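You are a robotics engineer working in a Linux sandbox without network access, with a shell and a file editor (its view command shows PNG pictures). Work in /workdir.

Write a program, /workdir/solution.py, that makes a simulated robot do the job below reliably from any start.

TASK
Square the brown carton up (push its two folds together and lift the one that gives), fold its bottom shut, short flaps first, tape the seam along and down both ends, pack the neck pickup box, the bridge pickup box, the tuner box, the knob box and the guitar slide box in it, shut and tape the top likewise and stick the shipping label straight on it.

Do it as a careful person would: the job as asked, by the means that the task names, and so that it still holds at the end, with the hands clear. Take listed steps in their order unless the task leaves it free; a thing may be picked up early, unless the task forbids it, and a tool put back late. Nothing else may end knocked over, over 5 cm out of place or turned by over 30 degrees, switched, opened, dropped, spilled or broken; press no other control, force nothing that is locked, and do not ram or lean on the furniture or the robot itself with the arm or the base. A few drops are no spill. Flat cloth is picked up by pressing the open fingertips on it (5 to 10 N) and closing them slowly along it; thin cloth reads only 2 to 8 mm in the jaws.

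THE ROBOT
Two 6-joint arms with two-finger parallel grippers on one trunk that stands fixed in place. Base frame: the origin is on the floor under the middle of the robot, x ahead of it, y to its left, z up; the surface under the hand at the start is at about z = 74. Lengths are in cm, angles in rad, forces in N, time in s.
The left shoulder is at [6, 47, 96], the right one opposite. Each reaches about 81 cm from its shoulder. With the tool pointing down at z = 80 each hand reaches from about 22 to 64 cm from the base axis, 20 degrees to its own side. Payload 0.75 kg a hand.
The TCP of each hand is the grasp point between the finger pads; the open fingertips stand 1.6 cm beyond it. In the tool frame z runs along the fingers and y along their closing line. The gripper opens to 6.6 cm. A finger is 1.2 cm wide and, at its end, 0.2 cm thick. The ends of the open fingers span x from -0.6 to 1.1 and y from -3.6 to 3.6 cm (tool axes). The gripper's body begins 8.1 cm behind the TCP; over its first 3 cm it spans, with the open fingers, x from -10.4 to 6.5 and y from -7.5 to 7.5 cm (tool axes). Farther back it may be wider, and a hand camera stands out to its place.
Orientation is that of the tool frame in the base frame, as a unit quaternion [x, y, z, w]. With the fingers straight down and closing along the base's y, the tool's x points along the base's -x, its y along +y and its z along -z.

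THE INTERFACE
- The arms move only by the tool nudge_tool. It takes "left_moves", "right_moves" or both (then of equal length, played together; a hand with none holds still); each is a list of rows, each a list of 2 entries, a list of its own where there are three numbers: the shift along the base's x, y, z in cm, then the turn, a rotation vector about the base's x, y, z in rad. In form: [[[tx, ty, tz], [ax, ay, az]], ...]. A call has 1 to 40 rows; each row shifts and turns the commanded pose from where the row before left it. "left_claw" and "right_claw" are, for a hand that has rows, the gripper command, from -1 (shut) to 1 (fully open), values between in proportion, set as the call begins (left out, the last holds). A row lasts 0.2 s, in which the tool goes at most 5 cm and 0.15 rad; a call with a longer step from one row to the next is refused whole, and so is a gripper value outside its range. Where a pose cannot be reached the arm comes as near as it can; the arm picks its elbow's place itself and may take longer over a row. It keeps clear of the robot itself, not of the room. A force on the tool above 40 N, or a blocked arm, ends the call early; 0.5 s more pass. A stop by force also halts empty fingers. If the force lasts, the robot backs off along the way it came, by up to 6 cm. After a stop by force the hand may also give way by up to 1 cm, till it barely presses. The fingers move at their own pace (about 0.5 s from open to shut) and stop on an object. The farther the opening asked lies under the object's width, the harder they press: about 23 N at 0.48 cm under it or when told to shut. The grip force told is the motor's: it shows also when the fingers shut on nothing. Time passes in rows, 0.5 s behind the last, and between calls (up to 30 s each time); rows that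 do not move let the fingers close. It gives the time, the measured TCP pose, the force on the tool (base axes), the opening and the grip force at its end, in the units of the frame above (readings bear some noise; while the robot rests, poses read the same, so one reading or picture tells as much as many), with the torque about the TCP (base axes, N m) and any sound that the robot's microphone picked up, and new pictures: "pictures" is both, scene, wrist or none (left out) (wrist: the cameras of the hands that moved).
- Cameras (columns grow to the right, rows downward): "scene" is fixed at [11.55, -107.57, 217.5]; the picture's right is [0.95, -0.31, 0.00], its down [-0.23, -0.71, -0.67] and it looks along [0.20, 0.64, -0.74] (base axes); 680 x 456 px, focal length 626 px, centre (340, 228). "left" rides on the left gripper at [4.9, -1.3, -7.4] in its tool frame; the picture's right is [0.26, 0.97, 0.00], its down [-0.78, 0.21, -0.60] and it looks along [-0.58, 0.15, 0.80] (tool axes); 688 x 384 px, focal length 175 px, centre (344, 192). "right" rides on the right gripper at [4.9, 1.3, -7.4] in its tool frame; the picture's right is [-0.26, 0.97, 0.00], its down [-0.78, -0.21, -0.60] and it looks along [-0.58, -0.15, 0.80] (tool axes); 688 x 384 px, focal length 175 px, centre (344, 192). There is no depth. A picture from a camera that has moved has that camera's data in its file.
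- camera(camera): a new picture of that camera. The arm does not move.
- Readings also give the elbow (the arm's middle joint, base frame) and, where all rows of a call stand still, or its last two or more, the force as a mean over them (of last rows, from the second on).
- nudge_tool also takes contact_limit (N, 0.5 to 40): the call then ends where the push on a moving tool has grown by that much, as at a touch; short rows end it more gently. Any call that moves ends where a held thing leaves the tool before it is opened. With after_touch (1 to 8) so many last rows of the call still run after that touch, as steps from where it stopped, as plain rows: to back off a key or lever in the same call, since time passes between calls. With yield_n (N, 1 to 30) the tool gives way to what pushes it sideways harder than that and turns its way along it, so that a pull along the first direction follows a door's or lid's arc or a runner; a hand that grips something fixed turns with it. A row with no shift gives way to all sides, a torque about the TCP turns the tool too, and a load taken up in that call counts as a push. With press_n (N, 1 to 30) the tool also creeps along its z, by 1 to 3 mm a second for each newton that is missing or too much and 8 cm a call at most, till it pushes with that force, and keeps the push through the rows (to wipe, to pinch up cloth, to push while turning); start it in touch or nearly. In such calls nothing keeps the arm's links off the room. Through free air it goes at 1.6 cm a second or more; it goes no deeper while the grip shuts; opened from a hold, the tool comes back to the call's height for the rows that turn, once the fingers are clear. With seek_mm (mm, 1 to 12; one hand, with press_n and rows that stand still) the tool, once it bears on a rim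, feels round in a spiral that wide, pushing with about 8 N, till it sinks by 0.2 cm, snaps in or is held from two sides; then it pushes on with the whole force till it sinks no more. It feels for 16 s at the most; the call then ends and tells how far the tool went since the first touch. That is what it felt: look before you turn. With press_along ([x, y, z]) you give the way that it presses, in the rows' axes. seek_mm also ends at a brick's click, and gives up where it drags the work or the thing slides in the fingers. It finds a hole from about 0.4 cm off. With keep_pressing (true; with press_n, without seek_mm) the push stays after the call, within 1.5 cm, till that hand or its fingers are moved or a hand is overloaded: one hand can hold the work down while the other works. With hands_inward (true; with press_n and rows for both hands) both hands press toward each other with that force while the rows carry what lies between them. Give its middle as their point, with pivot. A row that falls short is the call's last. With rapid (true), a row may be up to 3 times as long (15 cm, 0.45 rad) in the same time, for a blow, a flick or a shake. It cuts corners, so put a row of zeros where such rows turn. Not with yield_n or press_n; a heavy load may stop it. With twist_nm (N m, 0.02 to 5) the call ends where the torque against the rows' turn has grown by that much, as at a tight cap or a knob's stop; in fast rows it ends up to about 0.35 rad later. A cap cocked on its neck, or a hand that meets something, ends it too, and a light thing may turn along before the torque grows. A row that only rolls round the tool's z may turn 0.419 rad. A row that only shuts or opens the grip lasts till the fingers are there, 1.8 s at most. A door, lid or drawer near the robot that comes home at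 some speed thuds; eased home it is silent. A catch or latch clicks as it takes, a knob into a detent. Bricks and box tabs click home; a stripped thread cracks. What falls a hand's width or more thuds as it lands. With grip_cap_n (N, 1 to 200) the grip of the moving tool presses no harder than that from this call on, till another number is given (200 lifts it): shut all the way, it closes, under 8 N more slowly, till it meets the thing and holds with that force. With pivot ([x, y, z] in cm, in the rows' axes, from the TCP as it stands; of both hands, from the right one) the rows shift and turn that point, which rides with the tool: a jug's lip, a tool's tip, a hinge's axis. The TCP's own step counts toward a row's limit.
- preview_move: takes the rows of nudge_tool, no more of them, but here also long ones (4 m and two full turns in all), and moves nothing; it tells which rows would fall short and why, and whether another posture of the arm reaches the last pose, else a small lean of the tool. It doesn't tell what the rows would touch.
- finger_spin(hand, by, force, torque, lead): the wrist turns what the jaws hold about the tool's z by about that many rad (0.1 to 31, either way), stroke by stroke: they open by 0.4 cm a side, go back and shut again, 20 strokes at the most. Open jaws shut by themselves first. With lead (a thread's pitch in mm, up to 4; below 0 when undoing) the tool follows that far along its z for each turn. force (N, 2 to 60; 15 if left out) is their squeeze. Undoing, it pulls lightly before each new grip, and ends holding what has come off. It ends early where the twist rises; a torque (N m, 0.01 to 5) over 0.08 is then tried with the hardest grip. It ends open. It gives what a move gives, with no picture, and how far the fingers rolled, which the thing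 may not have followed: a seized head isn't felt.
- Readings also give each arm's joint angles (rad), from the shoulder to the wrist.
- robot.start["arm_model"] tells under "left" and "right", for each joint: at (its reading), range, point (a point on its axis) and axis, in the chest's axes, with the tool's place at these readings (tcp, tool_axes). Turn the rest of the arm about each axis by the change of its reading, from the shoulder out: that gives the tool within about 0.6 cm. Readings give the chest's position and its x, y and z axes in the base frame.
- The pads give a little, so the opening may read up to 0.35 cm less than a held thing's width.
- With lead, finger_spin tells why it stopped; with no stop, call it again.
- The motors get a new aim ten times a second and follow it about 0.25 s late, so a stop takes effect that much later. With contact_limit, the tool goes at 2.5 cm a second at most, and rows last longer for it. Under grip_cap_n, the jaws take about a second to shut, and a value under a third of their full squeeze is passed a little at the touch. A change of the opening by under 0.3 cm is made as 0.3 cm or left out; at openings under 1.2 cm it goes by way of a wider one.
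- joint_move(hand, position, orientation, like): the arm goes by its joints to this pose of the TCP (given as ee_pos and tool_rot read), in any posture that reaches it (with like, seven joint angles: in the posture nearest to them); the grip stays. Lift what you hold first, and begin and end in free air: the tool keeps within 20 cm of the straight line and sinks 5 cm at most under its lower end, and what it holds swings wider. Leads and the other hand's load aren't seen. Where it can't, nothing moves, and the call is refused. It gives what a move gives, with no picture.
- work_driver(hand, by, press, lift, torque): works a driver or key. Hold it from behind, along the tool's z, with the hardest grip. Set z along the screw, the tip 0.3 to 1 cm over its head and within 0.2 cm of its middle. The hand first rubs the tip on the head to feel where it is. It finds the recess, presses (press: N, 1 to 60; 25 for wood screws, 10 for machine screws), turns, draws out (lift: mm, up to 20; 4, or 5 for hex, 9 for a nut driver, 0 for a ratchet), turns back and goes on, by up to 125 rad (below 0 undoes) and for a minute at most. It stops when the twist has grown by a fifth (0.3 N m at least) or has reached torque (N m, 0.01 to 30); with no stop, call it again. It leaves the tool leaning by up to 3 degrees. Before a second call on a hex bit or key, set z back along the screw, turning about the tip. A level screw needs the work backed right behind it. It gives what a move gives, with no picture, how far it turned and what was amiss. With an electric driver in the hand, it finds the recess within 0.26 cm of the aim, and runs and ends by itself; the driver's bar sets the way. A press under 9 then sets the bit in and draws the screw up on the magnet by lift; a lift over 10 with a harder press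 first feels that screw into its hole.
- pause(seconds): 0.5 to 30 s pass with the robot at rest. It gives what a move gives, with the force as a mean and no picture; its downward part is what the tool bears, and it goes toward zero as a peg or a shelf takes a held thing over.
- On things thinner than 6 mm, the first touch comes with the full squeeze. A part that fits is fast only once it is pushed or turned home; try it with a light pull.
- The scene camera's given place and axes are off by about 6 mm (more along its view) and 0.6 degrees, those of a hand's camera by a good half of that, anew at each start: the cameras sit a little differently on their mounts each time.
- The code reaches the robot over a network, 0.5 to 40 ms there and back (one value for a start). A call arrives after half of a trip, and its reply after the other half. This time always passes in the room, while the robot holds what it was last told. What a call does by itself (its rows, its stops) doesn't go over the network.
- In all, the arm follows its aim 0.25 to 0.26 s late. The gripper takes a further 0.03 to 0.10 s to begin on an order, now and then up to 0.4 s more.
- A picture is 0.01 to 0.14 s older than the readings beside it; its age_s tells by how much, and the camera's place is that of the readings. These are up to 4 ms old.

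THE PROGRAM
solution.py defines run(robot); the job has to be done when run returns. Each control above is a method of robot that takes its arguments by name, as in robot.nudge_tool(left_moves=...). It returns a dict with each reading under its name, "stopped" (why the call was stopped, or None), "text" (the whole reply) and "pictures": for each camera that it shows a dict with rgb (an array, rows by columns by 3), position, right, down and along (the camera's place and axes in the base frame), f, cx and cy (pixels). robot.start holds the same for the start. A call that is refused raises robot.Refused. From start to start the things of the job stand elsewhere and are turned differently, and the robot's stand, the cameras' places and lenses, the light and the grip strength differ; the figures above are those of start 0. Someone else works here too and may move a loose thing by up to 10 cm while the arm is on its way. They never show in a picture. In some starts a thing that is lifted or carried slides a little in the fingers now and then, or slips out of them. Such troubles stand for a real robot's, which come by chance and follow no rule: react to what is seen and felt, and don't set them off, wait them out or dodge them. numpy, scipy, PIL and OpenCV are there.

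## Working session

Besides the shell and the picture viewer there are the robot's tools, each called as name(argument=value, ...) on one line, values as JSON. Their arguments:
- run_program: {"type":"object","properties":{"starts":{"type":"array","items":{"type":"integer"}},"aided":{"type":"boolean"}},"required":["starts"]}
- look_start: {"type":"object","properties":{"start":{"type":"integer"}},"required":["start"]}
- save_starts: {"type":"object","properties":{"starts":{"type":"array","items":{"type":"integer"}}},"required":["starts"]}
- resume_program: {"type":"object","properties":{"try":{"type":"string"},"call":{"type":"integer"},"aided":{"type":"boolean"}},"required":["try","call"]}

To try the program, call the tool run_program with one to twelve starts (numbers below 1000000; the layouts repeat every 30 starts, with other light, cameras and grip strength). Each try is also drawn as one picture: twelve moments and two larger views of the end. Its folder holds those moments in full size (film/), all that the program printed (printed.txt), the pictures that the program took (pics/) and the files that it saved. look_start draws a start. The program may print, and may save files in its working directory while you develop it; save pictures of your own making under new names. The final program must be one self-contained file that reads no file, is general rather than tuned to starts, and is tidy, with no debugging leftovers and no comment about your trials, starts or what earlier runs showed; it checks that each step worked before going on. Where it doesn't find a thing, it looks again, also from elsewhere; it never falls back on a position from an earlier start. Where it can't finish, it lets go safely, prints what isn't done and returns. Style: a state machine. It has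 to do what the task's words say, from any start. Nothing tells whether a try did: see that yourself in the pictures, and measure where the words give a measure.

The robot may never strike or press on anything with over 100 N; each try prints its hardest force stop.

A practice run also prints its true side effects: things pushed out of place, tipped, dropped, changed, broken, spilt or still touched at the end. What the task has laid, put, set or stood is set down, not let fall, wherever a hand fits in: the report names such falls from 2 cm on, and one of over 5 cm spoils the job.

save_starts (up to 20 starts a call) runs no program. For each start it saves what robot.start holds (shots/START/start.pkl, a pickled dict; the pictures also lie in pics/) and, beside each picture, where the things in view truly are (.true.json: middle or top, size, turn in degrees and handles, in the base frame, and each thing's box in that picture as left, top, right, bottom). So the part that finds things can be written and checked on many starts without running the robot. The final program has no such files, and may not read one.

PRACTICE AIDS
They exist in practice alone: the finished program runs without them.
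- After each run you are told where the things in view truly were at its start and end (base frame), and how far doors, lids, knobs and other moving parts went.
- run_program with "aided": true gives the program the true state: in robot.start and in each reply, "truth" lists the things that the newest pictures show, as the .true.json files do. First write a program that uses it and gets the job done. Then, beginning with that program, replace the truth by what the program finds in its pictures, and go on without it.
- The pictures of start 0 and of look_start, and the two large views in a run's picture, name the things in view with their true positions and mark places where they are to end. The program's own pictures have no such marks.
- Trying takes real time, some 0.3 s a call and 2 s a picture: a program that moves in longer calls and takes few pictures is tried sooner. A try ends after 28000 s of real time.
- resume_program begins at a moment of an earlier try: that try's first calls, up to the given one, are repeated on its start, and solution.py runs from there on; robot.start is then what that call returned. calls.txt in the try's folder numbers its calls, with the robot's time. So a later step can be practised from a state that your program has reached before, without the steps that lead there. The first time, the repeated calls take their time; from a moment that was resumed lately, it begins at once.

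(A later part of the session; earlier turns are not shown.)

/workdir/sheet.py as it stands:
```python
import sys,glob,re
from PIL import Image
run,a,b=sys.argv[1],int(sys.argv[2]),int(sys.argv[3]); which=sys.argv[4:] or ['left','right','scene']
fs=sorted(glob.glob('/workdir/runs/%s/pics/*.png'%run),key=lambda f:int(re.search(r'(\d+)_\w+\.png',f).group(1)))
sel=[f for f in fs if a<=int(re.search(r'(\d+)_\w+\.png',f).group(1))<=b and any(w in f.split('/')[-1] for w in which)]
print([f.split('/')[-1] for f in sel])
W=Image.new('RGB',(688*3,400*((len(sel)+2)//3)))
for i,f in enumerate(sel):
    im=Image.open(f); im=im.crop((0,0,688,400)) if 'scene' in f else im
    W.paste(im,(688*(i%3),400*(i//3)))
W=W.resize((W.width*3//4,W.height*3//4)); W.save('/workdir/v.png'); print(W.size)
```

View /workdir/v.png

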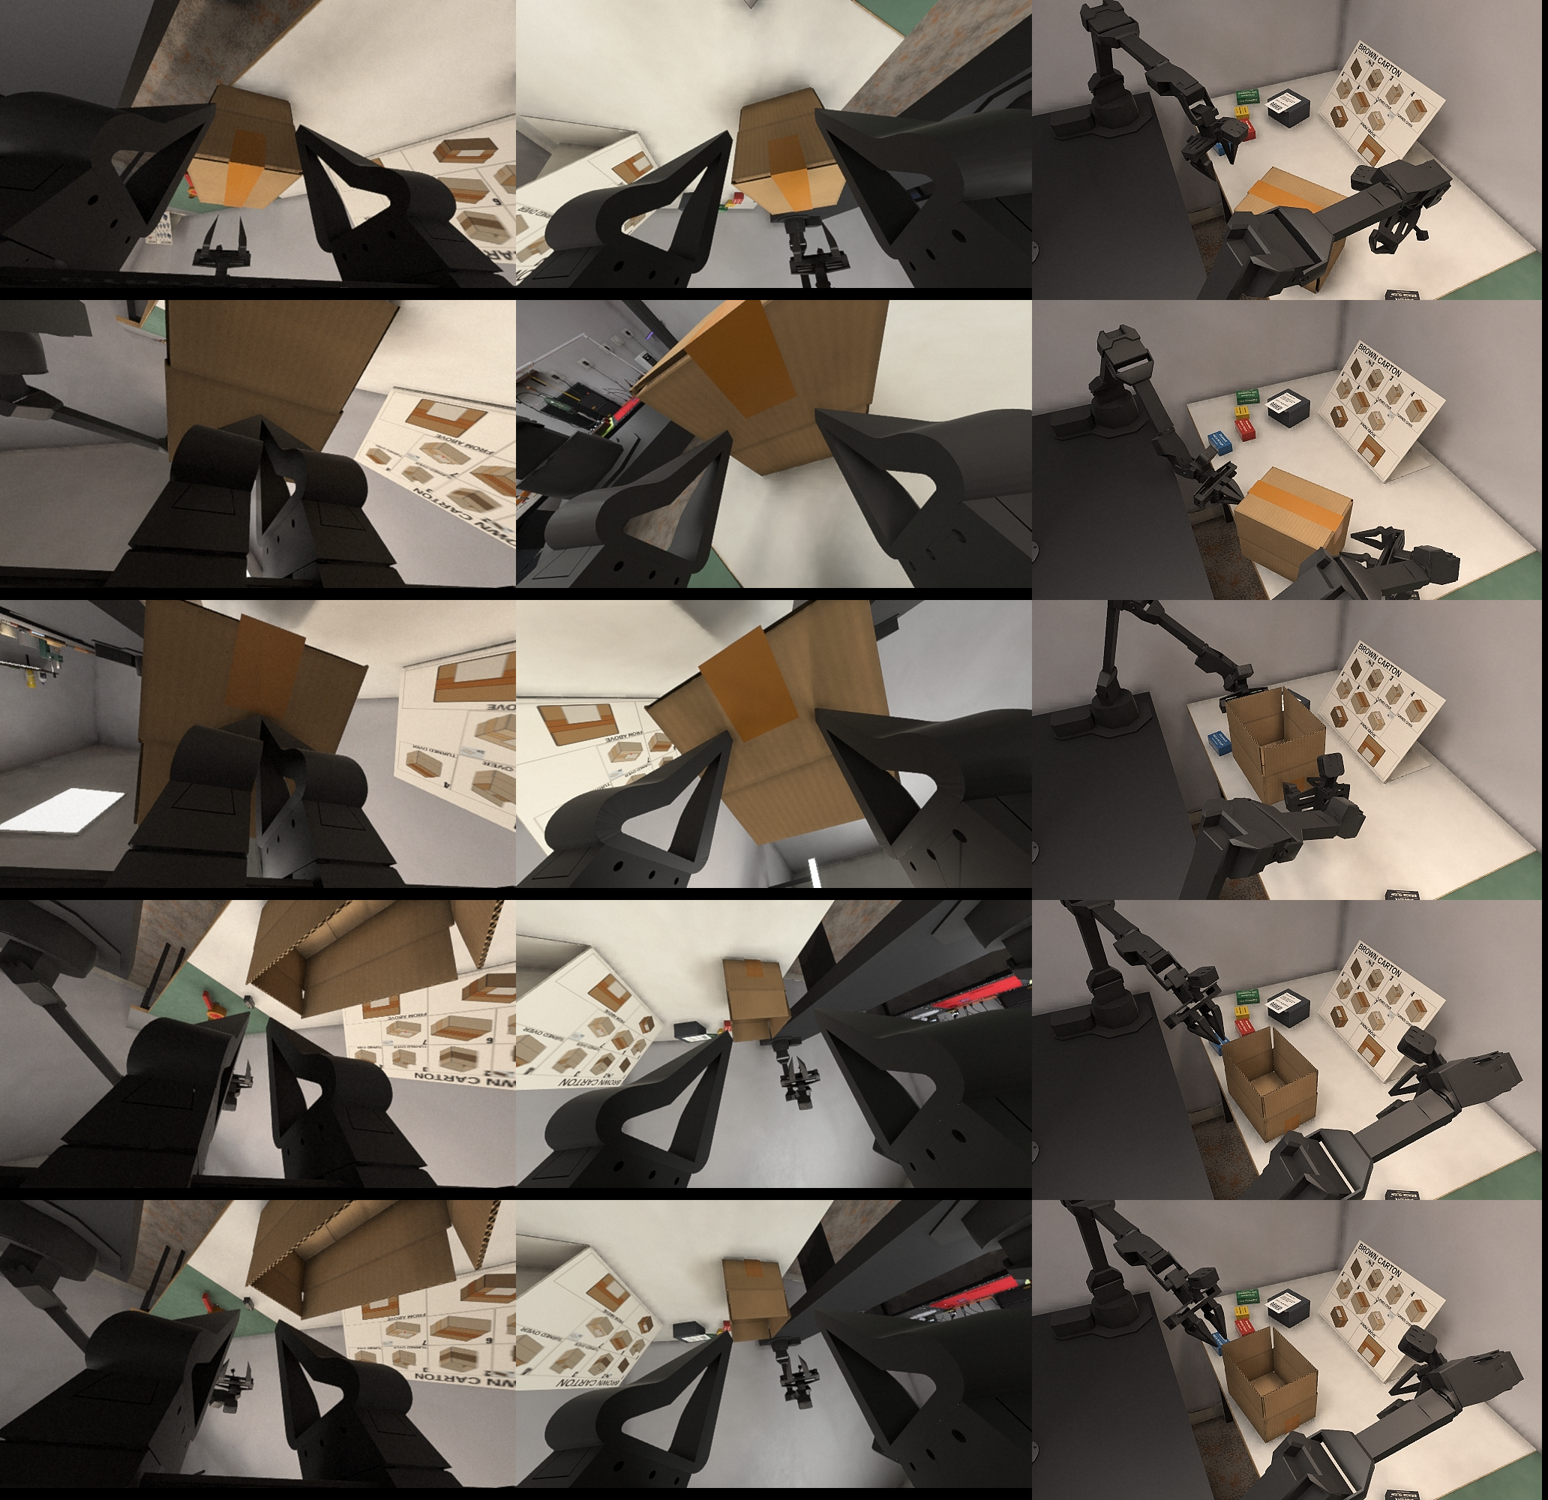

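```bash
cd /workdir && cat new/see.py
```

```text
# ---------------------------------------------------------------- seeing

CAMERAS = HANDS + ('scene',)
NONE, CARD, ORANGE, YELLOW, RED, BLUE, GREEN, BLACK, WHITE = range(9)
# Per colour: the hue and its tolerance (degrees in the plane of log R/G and log B/G), and the least saturation.
TINTS = np.array([(0, 1, 9), (-58, 20, .19), (-62, 22, .3), (-80, 16, .3), (-6, 26, .28), (139, 35, .17),
                  (-148, 35, .19), (0, 1, 9), (0, 1, 9)], np.float32)


def likeness(shade, colour):
    """From -1 to 1: how much the log colours look like `colour`; 0 where the dark robot may hide it."""
    r, b, light = shade[..., 0] - shade[..., 1], shade[..., 2] - shade[..., 1], shade.mean(-1)
    hue, width, least = np.moveaxis(TINTS[colour], -1, 0)
    saturation, off = np.hypot(r, b), np.abs(wrap(np.degrees(np.arctan2(b, r)) - hue))
    grey = np.clip((.26 - saturation) / .1, 0, 1) * np.clip((r + .16) / .07, 0, 1)
    dark = np.clip((-.62 - light) / .25, 0, 1) * grey
    like = np.clip(np.minimum((saturation / least - 1) * 3, (1 - off / width) * 4), -1, 1)
    like = np.where(like < 0, like * (1 - dark), like)
    like = np.where(colour == BLACK, 2 * np.clip((-.25 - light) / .35, 0, 1) * grey - 1, like)
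    return np.where(colour == WHITE, 2 * np.clip((light + .5) / .3, 0, 1) * grey - 1, like)


class View:
    """A picture in log colours, with its camera's frame; `error` is how far that frame lies from the told one."""

    def __init__(self, picture, camera, arms):
        self.camera, self.arm, self.error = camera, arms.get(camera), np.zeros(6)
        self.told = Pose(picture['position'], np.array([picture[k] for k in ('right', 'down', 'along')]).T)
        self.f, self.centre = picture['f'], vec(picture['cx'], picture['cy']) - .5
        self.shade = np.log(cv2.GaussianBlur(picture['rgb'].astype(np.float32), (0, 0), .6) + 8)
        self.open = np.ones(self.shade.shape[:2], np.float32)
        self.pivot, self.posture = vec(45, 0, TABLE), np.zeros(6)
        if self.arm:
            hand = self.arm.nominal(self.arm.q)
            self.pivot, self.posture = hand(TIP), self.arm.q
            for finger in self.arm.fingers():
                self.hide(hand(finger))

    def frame(self, error=None):
        return amended(self.told, self.error if error is None else error, self.pivot)

    def project(self, points, error=None):
        x = self.frame(error).local(points)
        return self.centre + self.f * x[..., :2] / np.maximum(x[..., 2:], .3)

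    def hide(self, corners):
        """Leaves out of account what lies in line with a convex piece."""
        corners = corners[self.frame().local(corners)[:, 2] > 0]
        if len(corners) > 2:
            cv2.fillConvexPoly(self.open, cv2.convexHull(self.project(corners).clip(-5e3, 5e3).astype(np.int32)), 0)

    def rays(self, pixels):
        return np.concatenate([(pixels - self.centre) / self.f, np.ones_like(pixels[..., :1])], -1) @ self.frame().R.T

    def sample(self, image, pixels):
        return cv2.remap(image, (pixels if pixels.ndim == 3 else pixels[None]).astype(np.float32), None, cv2.INTER_LINEAR)

    def at(self, points):
        """The log colours seen at those of the points that are in the picture."""
        pixels = self.project(points)
        return self.sample(self.shade, pixels)[0][self.sample(self.open, pixels)[0] > .99]

    def shades(self, points):
        """The log colours seen at a grid of points; NaN where they are hidden."""
        pixels = self.project(points)
        return np.where(self.sample(self.open, pixels)[..., None] > .99, self.sample(self.shade, pixels), np.nan)

    def table_tint(self):
        shades = self.at(grid((33, -40, TABLE), (66, 58, TABLE), (30, 60, 1)))
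        light = shades.mean(1)
        white = np.median(shades[light >= np.percentile(light, 65)], 0)
        return white - white.mean()

    def balance(self, tint):
        """Makes the table's white zero."""
        self.shade -= tint + np.percentile(self.shade[::6, ::6].mean(2), 93)


# A shape is an array of flat faces. A face is four rows: its middle, two half axes, and (colour, roundness, 0).

def face(middle, a, b, colour, round_=0):
    return np.array([[middle, a, b, (colour, round_, 0)]], float)


def block(middle, size, colour):
    half = np.diag(size) / 2
    return np.vstack([face(middle + s * half[i], half[i - 1], half[i - 2], colour) for i in range(3) for s in (-1, 1)])


def drum(x, y, radius, low, high, colour, sides=16):
    """An upright cylinder."""
    out = [vec(np.cos(a), np.sin(a), 0) * radius for a in np.arange(sides) * 2 * np.pi / sides]
    wall = [face(vec(x, y, (low + high) / 2) + (a + b) / 2, (a - b) / 2, UP * (high - low) / 2, colour)
            for a, b in zip(out, out[1:] + out[:1])]
    return np.vstack(wall + [face((x, y, z), (radius, 0, 0), (0, radius, 0), colour, 1) for z in (low, high)])


def posed(faces, pose):
    faces = faces.copy()
    faces[:, :3] = faces[:, :3] @ pose.R.T
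    faces[:, 0] += pose.p
    return faces


def first_hits(faces, eye, rays, size=1.):
    """Per ray: the depth and the index of the first face that it meets (inf and -1 where there is none)."""
    duals = np.linalg.inv(np.stack([faces[:, 1], faces[:, 2], np.cross(faces[:, 1], faces[:, 2])], -1))
    start, way = np.einsum('fij,fj->if', duals, eye - faces[:, 0]), (duals @ rays.T).T.transpose(1, 0, 2)
    depth = -start[2] / np.where(np.abs(way[2]) < 1e-9, 1e-9, way[2])
    a, b = np.abs(start[0] + depth * way[0]), np.abs(start[1] + depth * way[1])
    depth = np.where((np.where(faces[:, 3, 1] > 0, np.hypot(a, b), np.maximum(a, b)) < size) & (depth > 0), depth, np.inf)
    return depth.min(1), np.where(np.isfinite(depth.min(1)), depth.argmin(1), -1)


class Outline:
    """Points on those edges of a shape that show in a view, each with its normal and the colours beside it."""

    def __init__(self, faces, view):
        eye, spots = view.frame(), []
        spacing = np.clip(np.linalg.norm(faces[:, 0] - eye.p, axis=1).min() * 4 / view.f, .3, 1.2)
        for i, (_, a, b, (_, round_, _)) in enumerate(faces):
            n, m = (int(2 * np.linalg.norm(v) / spacing) + 1 for v in (a, b))
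            if round_:
                t = np.arange(3 * n) * 2 * np.pi / (3 * n)
                spots.append(np.c_[t * 0 + i, np.cos(t), np.sin(t), -np.sin(t), np.cos(t)])
                continue
            for side in (-1, 1):
                s, t = (np.arange(n) + .5) * 2 / n - 1, (np.arange(m) + .5) * 2 / m - 1
                spots += [np.outer(s, (0, 1, 0, 0, 0)) + (i, 0, side, 1, 0), np.outer(t, (0, 0, 1, 0, 0)) + (i, side, 0, 0, 1)]
        self.spots = np.vstack(spots)
        points = self.points(faces)
        pixels, depth = view.project(points), eye.local(points)[:, 2]
        keep = np.flatnonzero((depth > 2.5) & (np.abs(pixels - view.centre) < view.centre + 25).all(1))
        keep = keep[first_hits(faces, eye.p, view.rays(pixels[keep]), .99)[0] > depth[keep] - .35]
        self.spots, points, pixels, depth = self.spots[keep], points[keep], pixels[keep], depth[keep]
        owner = faces[self.spots[:, 0].astype(int)]
        run = view.project(points + .01 * (owner[:, 1] * self.spots[:, 3:4] + owner[:, 2] * self.spots[:, 4:5])) - pixels
        normals = run[:, ::-1] * (1, -1) / (np.linalg.norm(run, axis=1, keepdims=True) + 1e-9)
        beside = np.maximum(1.5, .22 * view.f / depth)[:, None] * normals
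        (near, one), (far, other) = (first_hits(faces, eye.p, view.rays(pixels + s * beside)) for s in (-1, 1))
        facing = np.cross(faces[:, 1], faces[:, 2])
        facing /= np.linalg.norm(facing, axis=1, keepdims=True)
        colours = np.where(np.c_[one, other] < 0, NONE, faces[np.c_[one, other], 3, 0]).astype(int)
        step = np.abs(np.minimum(near, 1e4) - np.minimum(far, 1e4)) > 2
        shows = (one != other) & ((colours[:, 0] != colours[:, 1]) | step | (np.abs((facing[one] * facing[other]).sum(1)) < .87))
        keep = np.flatnonzero(shows)
        keep = keep[np.unique(np.c_[pixels // 4, np.abs(normals[:, 0]) > .7][keep], axis=0, return_index=True)[1]]
        self.spots, self.pixels, self.normals, self.colours = self.spots[keep], pixels[keep], normals[keep], colours[keep]
        self.noise = np.hypot(.6, .1 * view.f / depth[keep])
        edges = np.c_[self.spots[:, 0], np.round(self.spots[:, 3:]), np.trunc(self.spots[:, 1:3])]
        _, edge, points_on = np.unique(edges, axis=0, return_inverse=True, return_counts=True)
        self.share = np.minimum(.5, 3 / points_on[edge.ravel()])

    def points(self, faces):
        owner = faces[self.spots[:, 0].astype(int)]
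        return owner[:, 0] + owner[:, 1] * self.spots[:, 1:2] + owner[:, 2] * self.spots[:, 2:3]

    def evidence(self, view, reach):
        """Per point and per pixel of shift along its normal: how well the picture shows that edge, and if it can."""
        if not len(self.pixels):
            return np.zeros((2, 0, 2 * reach + 1), np.float32)
        line = self.pixels[:, None] + self.normals[:, None] * np.arange(-reach - 5, reach + 6)[:, None]
        aside = self.normals[:, None, ::-1] * (1.5, -1.5)
        shade = sum(view.sample(view.shade, line + s * aside) for s in (-1, 0, 1)) / 3
        slope = np.linalg.norm(shade[:, 6:-4] - shade[:, 4:-6], axis=2)
        edge = slope ** 2 / (slope ** 2 + .01) * (slope / (maximum_filter1d(slope, 7, 1) + 1e-6)) ** 2
        sides = []
        for colour in self.colours.T:
            like = uniform_filter1d(likeness(shade, colour[:, None]), 3, 1) * (colour[:, None] != NONE)
            sides.append((like[:, 2:-8], like[:, 8:-2]))
        (a, b), (c, d) = sides
        contrast = (a - b + d - c) / 2 / (self.colours != NONE).sum(1, keepdims=True)
        score = np.where(self.colours[:, :1] == self.colours[:, 1:], .7 * edge * np.maximum(0, np.minimum(a, b)),
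                         np.maximum(contrast, -.2) * (.4 + .6 * edge))
        clear = minimum_filter1d(view.sample(view.open, line), 7, 1)[:, 5:-5] > .99
        return np.array([np.where(clear, score, .15), clear], np.float32)


def support(faces, views, reach=1):
    """The summed evidence for a shape where it is, and the number of its edge points in sight."""
    found = [Outline(faces, view).evidence(view, reach) for view in views]
    return sum((e[0] * e[1]).max(1).sum() for e in found), sum(e[1, :, reach].sum() for e in found)


class Fit:
    """The most likely figures of `shape(figures)` near a guess, fitted along with the errors of the views.

    Edge points add to its merit where their evidence is above the `bar`.
    """

    def __init__(self, shape, guess, spread, views, errors, bar):
        self.shape, self.views, self.n = shape, views, len(guess)
        mean, self.slack = errors.predict(views)
        self.free = np.flatnonzero(spread)
        self.prior, self.spread = np.r_[guess, mean], np.asarray(spread, float)[self.free]
        self.scale = block_diag(np.diag(self.spread), np.linalg.cholesky(self.slack))
        self.z, self.rng = np.zeros(len(self.scale)), np.random.default_rng(0)
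        self.information, self.pull = np.zeros((len(self.z),) * 2), np.zeros(len(self.z))
        for width in 1, .35, .15, 0, 0:
            slopes = self.linearise()
            if len(slopes) < 5:
                break
            if width:
                self.search(slopes @ self.scale, width)
            else:
                self.refine(slopes)
        self.apply()
        evidence, self.count = support(shape(self.figures), views)
        self.quality = evidence / (self.count + 8)
        self.merit = .4 * (evidence - bar * self.count) - self.z @ self.z / 2

    def apply(self):
        x = self.prior.copy()
        x[np.r_[self.free, self.n:len(x)].astype(int)] += self.scale @ self.z
        self.figures = x[:self.n]
        for view, error in zip(self.views, x[self.n:].reshape(-1, 6)):
            view.error = error

    def linearise(self):
        """Per edge point and unknown: the pixels by which the point moves along its normal."""
        self.apply()
        faces = self.shape(self.figures)
        others = [self.shape(self.figures + .01 * (np.arange(self.n) == k)) for k in self.free]
        self.outlines, by_figures, by_errors = [Outline(faces, view) for view in self.views], [], []
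        for view, outline in zip(self.views, self.outlines):
            points = outline.points(faces)
            moved = [view.project(outline.points(other)) for other in others]
            moved += [view.project(points, view.error + .01 * e) for e in np.eye(6)]
            slopes = ((np.array(moved) - outline.pixels) * outline.normals).sum(2).T / .01
            by_figures.append(slopes[:, :-6])
            by_errors.append(slopes[:, -6:])
        return np.hstack([np.vstack(by_figures), block_diag(*by_errors)])

    def evidence(self, reach):
        return np.hstack([outline.evidence(view, reach) for view, outline in zip(self.views, self.outlines)])

    def search(self, slopes, width):
        """Draws ever closer samples round the best ones, in the directions that show most."""
        strength, ways = np.linalg.eigh(slopes.T @ slopes)
        ways = ways[:, -max(1, min(14, (strength * width ** 2 > 40).sum())):]
        slopes, n = (slopes @ ways).astype(np.float32), ways.shape[1]
        at, mean, scatter = self.z @ ways, np.zeros(n), np.eye(n) * width ** 2
        reach = int(np.clip(2.5 * width * np.percentile(np.linalg.norm(slopes, axis=1), 80), 5, 70))
        table = np.pad(self.evidence(reach)[0], ((0, 0), (1, 1)))
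        starts = np.arange(len(table)) * table.shape[1]
        for _ in range(5 + n // 2):
            blur = np.median(np.sqrt(((slopes @ scatter) * slopes).sum(1))) / 3
            soft = gaussian_filter1d(maximum_filter1d(table, 1 + 2 * int(blur / 2), 1), max(blur / 2, .5), 1).ravel()
            tries = self.rng.multivariate_normal(mean, scatter, 150 + 40 * n, method='cholesky')
            shifts = np.clip(tries.astype(np.float32) @ slopes.T + reach + 1.5, 0, 2 * reach + 2)
            merit = .4 * soft[starts + shifts.astype(int)].sum(1) - ((at + tries) ** 2).sum(1) / 2
            best = tries[np.argsort(-merit)[:len(tries) // 9]]
            scatter = .3 * scatter + .7 * (best - mean).T @ (best - mean) / len(best) + 1e-8 * np.eye(n)
            mean = best.mean(0)
        self.z = self.z + ways @ mean

    def refine(self, slopes):
        """A step of least squares towards the nearest edges in the pictures."""
        score, clear = self.evidence(5)
        rows, k = np.arange(len(score)), (score * (1 - np.linspace(-1, 1, 11) ** 2 / 2))[:, 1:-1].argmax(1) + 1
        a, peak, b = (score[rows, k + i] for i in (-1, 0, 1))
        shift = k - 5 + np.clip((a - b) / 2 / np.minimum(a - 2 * peak + b, -1e-3), -.5, .5)
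        noise = np.concatenate([outline.noise for outline in self.outlines])
        share = np.concatenate([outline.share for outline in self.outlines])
        trust = np.clip((peak - .3) / .4, 0, 1) * clear[rows, k] * share / noise ** 2
        scaled, step = slopes @ self.scale, 0 * self.z
        for _ in range(3):
            weight = trust / (1 + ((shift - scaled @ step) / (1.5 * noise)) ** 2)
            step = np.linalg.solve(scaled.T * weight @ scaled + np.eye(len(step)), scaled.T * weight @ shift - self.z)
        self.information, self.pull = slopes.T * weight @ slopes, slopes.T * weight @ (shift + scaled @ self.z)
        self.z = self.z + step

    def lesson(self):
        """What the fit tells of the views' errors alone: the information and its pull from their prior."""
        n = len(self.free)
        own = self.information[:n, :n] + np.diag(self.spread ** -2)
        carry = self.information[n:, :n] @ np.linalg.inv(own)
        return self.information[n:, n:] - carry @ self.information[:n, n:], self.pull[n:] - carry @ self.pull[:n]


class Errors:
    """What the sightings have shown of the errors of arms and cameras: a Gaussian process over the postures."""
    JOINTS, DRIFT = vec(.75, .3, .3, 1.8, 1.1, 1.9), vec(.4, .35, .3, .6, .6, .6)
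    MOUNT = {'scene': vec(.45, .45, .8, .45, .45, .45), 'left': vec(.2, .2, .3, .3, .3, .3), 'right': vec(.2, .2, .3, .3, .3, .3)}
    NOISE = vec(.08, .08, .08, .15, .15, .15)

    def __init__(self, arms):
        self.arms, self.weights, self.known = arms, np.zeros(0), np.zeros((0, 0))
        self.sites = np.zeros(0, int), np.zeros((0, 6)), np.zeros((0, 36))

    def site(self, view):
        """The view's camera and posture, and how its error follows from the fixed errors of joints and mount."""
        k, R, lever = CAMERAS.index(view.camera), view.told.R, view.pivot - view.told.p
        basis = np.zeros((6, 3, 12))
        basis[:, k, 6:] = np.block([[R, np.cross(np.radians(R.T), lever).T], [0 * R, R]]) * self.MOUNT[view.camera]
        if view.arm:
            basis[:, k, :6] = view.arm.jacobian(view.posture) * self.JOINTS
        return np.array([k]), view.posture[None], basis.reshape(6, 36)

    def kernel(self, a, b):
        alike = (a[0][:, None] == b[0]) * (b[0] < 2) * kinship(a[1], b[1])
        return a[2] @ b[2].T + np.kron(alike, np.diag(self.DRIFT ** 2))

    def predict(self, views):
        """The mean and the covariance of the views' errors."""
        sites = [np.concatenate(part) for part in zip(*[view.site for view in views])]
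        link = self.kernel(self.sites, sites)
        noise = np.concatenate([self.NOISE * view.unrest for view in views])
        return link.T @ self.weights, self.kernel(sites, sites) - link.T @ self.known @ link + np.diag(noise ** 2)

    def learn(self, views, information, pull):
        sites = [np.concatenate(part) for part in zip(*[view.site for view in views])]
        n, damping = len(pull), np.linalg.inv(np.eye(len(pull)) + information @ self.predict(views)[1])
        gain = np.vstack([-self.known @ self.kernel(self.sites, sites), np.eye(n)])
        self.weights = np.pad(self.weights, (0, n)) + gain @ damping @ pull
        self.known = np.pad(self.known, (0, n)) + gain @ (damping @ information) @ gain.T
        self.sites = cameras, postures, basis = [np.concatenate(part) for part in zip(self.sites, sites)]
        for k, arm in enumerate(self.arms.values()):
            arm.offsets = np.radians(self.JOINTS * (basis.T @ self.weights)[12 * k:12 * k + 6])
            arm.postures, arm.drifts = postures[cameras == k], self.weights.reshape(-1, 6)[cameras == k] * self.DRIFT ** 2


def likely_places(views, colour, patches, height, area, yaws, count=3):
    """The best few (x, y, yaw) for a level pattern, found by laying it over a map of the area in each view.

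    The pattern is made of rectangles (x, y, length, width, weight), the later ones over the earlier.
    """
    cell, patches = .5, np.array(patches, float)
    axes = [np.arange(lo - 8, hi + 8, cell) for lo, hi in zip(*area)]
    cells = np.stack(np.meshgrid(*axes, [height], indexing='ij'), -1)[:, :, 0]
    n = int(np.hypot(*(np.abs(patches[:, :2]) + patches[:, 2:4] / 2).max(0)) / cell) + 1
    offsets, stencils = np.stack(np.mgrid[-n:n + 1, -n:n + 1], -1) * cell, []
    for yaw in yaws:
        within = (np.abs((offsets @ Rz(yaw)[:2, :2])[:, :, None] - patches[:, :2]) < patches[:, 2:4] / 2).all(3)
        owner = (within * np.arange(1, len(patches) + 1)).max(2)
        stencils.append(sum(weight * (owner == i + 1) / (owner == i + 1).sum() for i, weight in enumerate(patches[:, 4])))
    scores, sight = 0, .3
    for view in views:
        pixels = view.project(cells)
        seen = view.sample(view.open, pixels) * (view.frame().local(cells)[..., 2] > 1)
        like = (seen * (likeness(view.sample(view.shade, pixels), colour) + 1) / 2).astype(np.float32)
        like = cv2.morphologyEx(like, cv2.MORPH_CLOSE, np.ones((3, 3))) if colour == BLACK else np.maximum(0, 2 * like - 1)
        like += (1 - seen) * cv2.blur(like, (n, n)) / (cv2.blur(seen, (n, n)) + .05)
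        scores += np.array([cv2.dilate(cv2.filter2D(like, -1, stencil), np.ones((3, 3))) for stencil in stencils])
        sight += cv2.blur(seen, (n, n))
    best, turns, places = cv2.blur(scores.max(0) / sight, (3, 3)), scores.argmax(0), []
    best *= ((cells[..., :2] > area[0]) & (cells[..., :2] < area[1])).all(2)
    while len(places) < count and best.max() > .15:
        at = np.unravel_index(best.argmax(), best.shape)
        places.append(np.r_[cells[at][:2], yaws[turns[at]]])
        best[np.linalg.norm(cells - cells[at], axis=2) < 4] = -1
    return places


def ringed(length, width, x=0., y=0.):
    """The pattern of a rectangle that stands out from what is round it."""
    return [(x, y, length + 5, width + 5, -1), (x, y, length + 1, width + 1, 0), (x, y, length, width, 1)]


def carton_faces(angle, upper, lower):
    """The carton in its level frame: walls at `angle`, and both ends' flaps (left, right, near, far) so far folded."""
    s, c = np.sin(np.radians(angle)), np.cos(np.radians(angle))
    short, long = vec(s, -c, 0), vec(0, 1, 0)
    walls = [(long * 11.15 + (.15 * c, 0, 0), short, vec(c, s, 0)), (-long * 11.15 - (.15 * c, 0, 0), short, -vec(c, s, 0)),
             (-short * 8.15 - (.15 * c, 0, 0), long, vec(-1, 0, 0)), (short * 8.15 + (.15 * c, 0, 0), long, vec(1, 0, 0))]
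    faces = []
    for i, (middle, along, out) in enumerate(walls):
        wall, flap, hinge = (8.27, 7.8, 4.75) if i < 2 else (11.27, 11.1, 5.1)
        faces.append((middle + out * .12, along * wall, UP * hinge, (CARD, 0, 0)))
        for end, fold in ((UP, np.radians(upper[i])), (-UP, np.radians(lower[i]))):
            run, rise = end * np.cos(fold) - out * np.sin(fold), out * np.cos(fold) + end * np.sin(fold)
            faces.append((middle + end * (hinge - .05) + rise * .12 + run * 4, along * flap, run * 4, (CARD, 0, 0)))
    return np.array(faces, float)
```

```bash
cd /workdir && awk '$2>=880 && $2<=1035' runs/147_start128/calls.txt | awk '{printf "%s:%s:%s ", $1,$2,substr($4,1,3)}'; echo; ls runs/147_start128/pics/*.png | xargs -n1 basename | sort -n | tail -108 | tr '\n' ' '
```

```text
546:883.1:nud 547:883.1:cam 548:883.2:cam 549:883.2:cam 550:889.8:nud 551:890.8:nud 552:890.8:cam 553:890.8:cam 554:890.9:cam 555:897.5:nud 556:899.9:nud 557:901.2:nud 558:901.2:cam 559:901.3:cam 560:901.3:cam 561:902.5:nud 562:905.9:nud 563:906.8:nud 564:909.1:nud 565:910.7:nud 566:912.2:nud 567:913.6:nud 568:915.1:nud 569:917.6:nud 570:917.6:cam 571:917.7:cam 572:921.0:nud 573:926.1:nud 574:928.4:nud 575:928.5:cam 576:928.5:cam 577:928.5:cam 578:934.2:nud 579:935.9:nud 580:937.7:nud 581:938.9:nud 582:941.8:nud 583:941.8:cam 584:941.9:cam 585:941.9:cam 586:944.4:nud 587:949.8:nud 588:951.3:nud 589:953.6:nud 590:953.6:cam 591:953.7:cam 592:953.7:cam 593:956.8:nud 594:958.3:nud 595:959.0:nud 596:959.7:nud 597:963.3:nud 598:968.0:nud 599:968.0:cam 600:968.1:cam 601:968.1:cam 602:973.6:nud 603:973.6:cam 604:973.7:cam 605:973.7:cam 606:977.9:nud 607:983.1:nud 608:986.6:nud 609:988.3:nud 610:988.4:cam 611:988.4:cam 612:988.4:cam 613:991.1:nud 614:996.5:nud 615:998.0:nud 616:1000.3:nud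 617:1000.4:cam 618:1000.4:cam 619:1000.5:cam 620:1003.5:nud 621:1004.8:nud 622:1005.5:nud 623:1006.2:nud 624:1009.8:nud 625:1014.7:nud 626:1014.7:cam 627:1014.8:cam 628:1014.8:cam 629:1020.3:nud 630:1020.3:cam 631:1020.4:cam 632:1020.4:cam 633:1024.7:nud 634:1029.9:nud 635:1033.4:nud 
474_scene.png 475_left.png 480_scene.png 481_left.png 492_scene.png 493_left.png 495_scene.png 496_left.png 501_scene.png 502_left.png 511_scene.png 512_left.png 514_scene.png 515_left.png 520_scene.png 521_left.png 531_scene.png 532_left.png 534_scene.png 535_left.png 540_scene.png 541_left.png 553_scene.png 554_right.png 556_scene.png 557_right.png 562_scene.png 563_right.png 571_left.png 572_right.png 573_scene.png 576_left.png 577_right.png 578_scene.png 582_left.png 583_right.png 584_scene.png 594_scene.png 595_right.png 599_left.png 600_right.png 601_scene.png 607_left.png 608_right.png 609_scene.png 614_left.png 615_right.png 616_scene.png 623_left.png 624_right.png 625_scene.png 627_left.png 628_right.png 629_scene.png 634_left.png 635_right.png 636_scene.png 641_left.png 642_right.png 643_scene.png 650_left.png 651_right.png 652_scene.png 654_left.png 655_right.png 656_scene.png 661_left.png 662_right.png 663_scene.png 668_left.png 669_right.png 670_scene.png 677_left.png 678_right.png 679_scene.png 681_left.png 682_right.png 683_scene.png 688_left.png 689_right.png 690_scene.png 695_left.png 696_right.png 697_scene.png 704_left.png 705_right.png 706_scene.png 708_left.png 709_right.png 710_scene.png 715_left.png 716_right.png 717_scene.png 722_left.png 723_right.png 724_scene.png 731_left.png 732_right.png 733_scene.png 735_left.png 736_right.png 737_scene.png 742_left.png 743_right.png 744_scene.png 749_left.png 750_right.png 751_scene.png 
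```

```bash
cd /workdir && python3 sheet.py 147_start128 571 609
```

```text
['571_left.png', '572_right.png', '573_scene.png', '576_left.png', '577_right.png', '578_scene.png', '582_left.png', '583_right.png', '584_scene.png', '594_scene.png', '595_right.png', '599_left.png', '600_right.png', '601_scene.png', '607_left.png', '608_right.png', '609_scene.png']
(1548, 1800)
```

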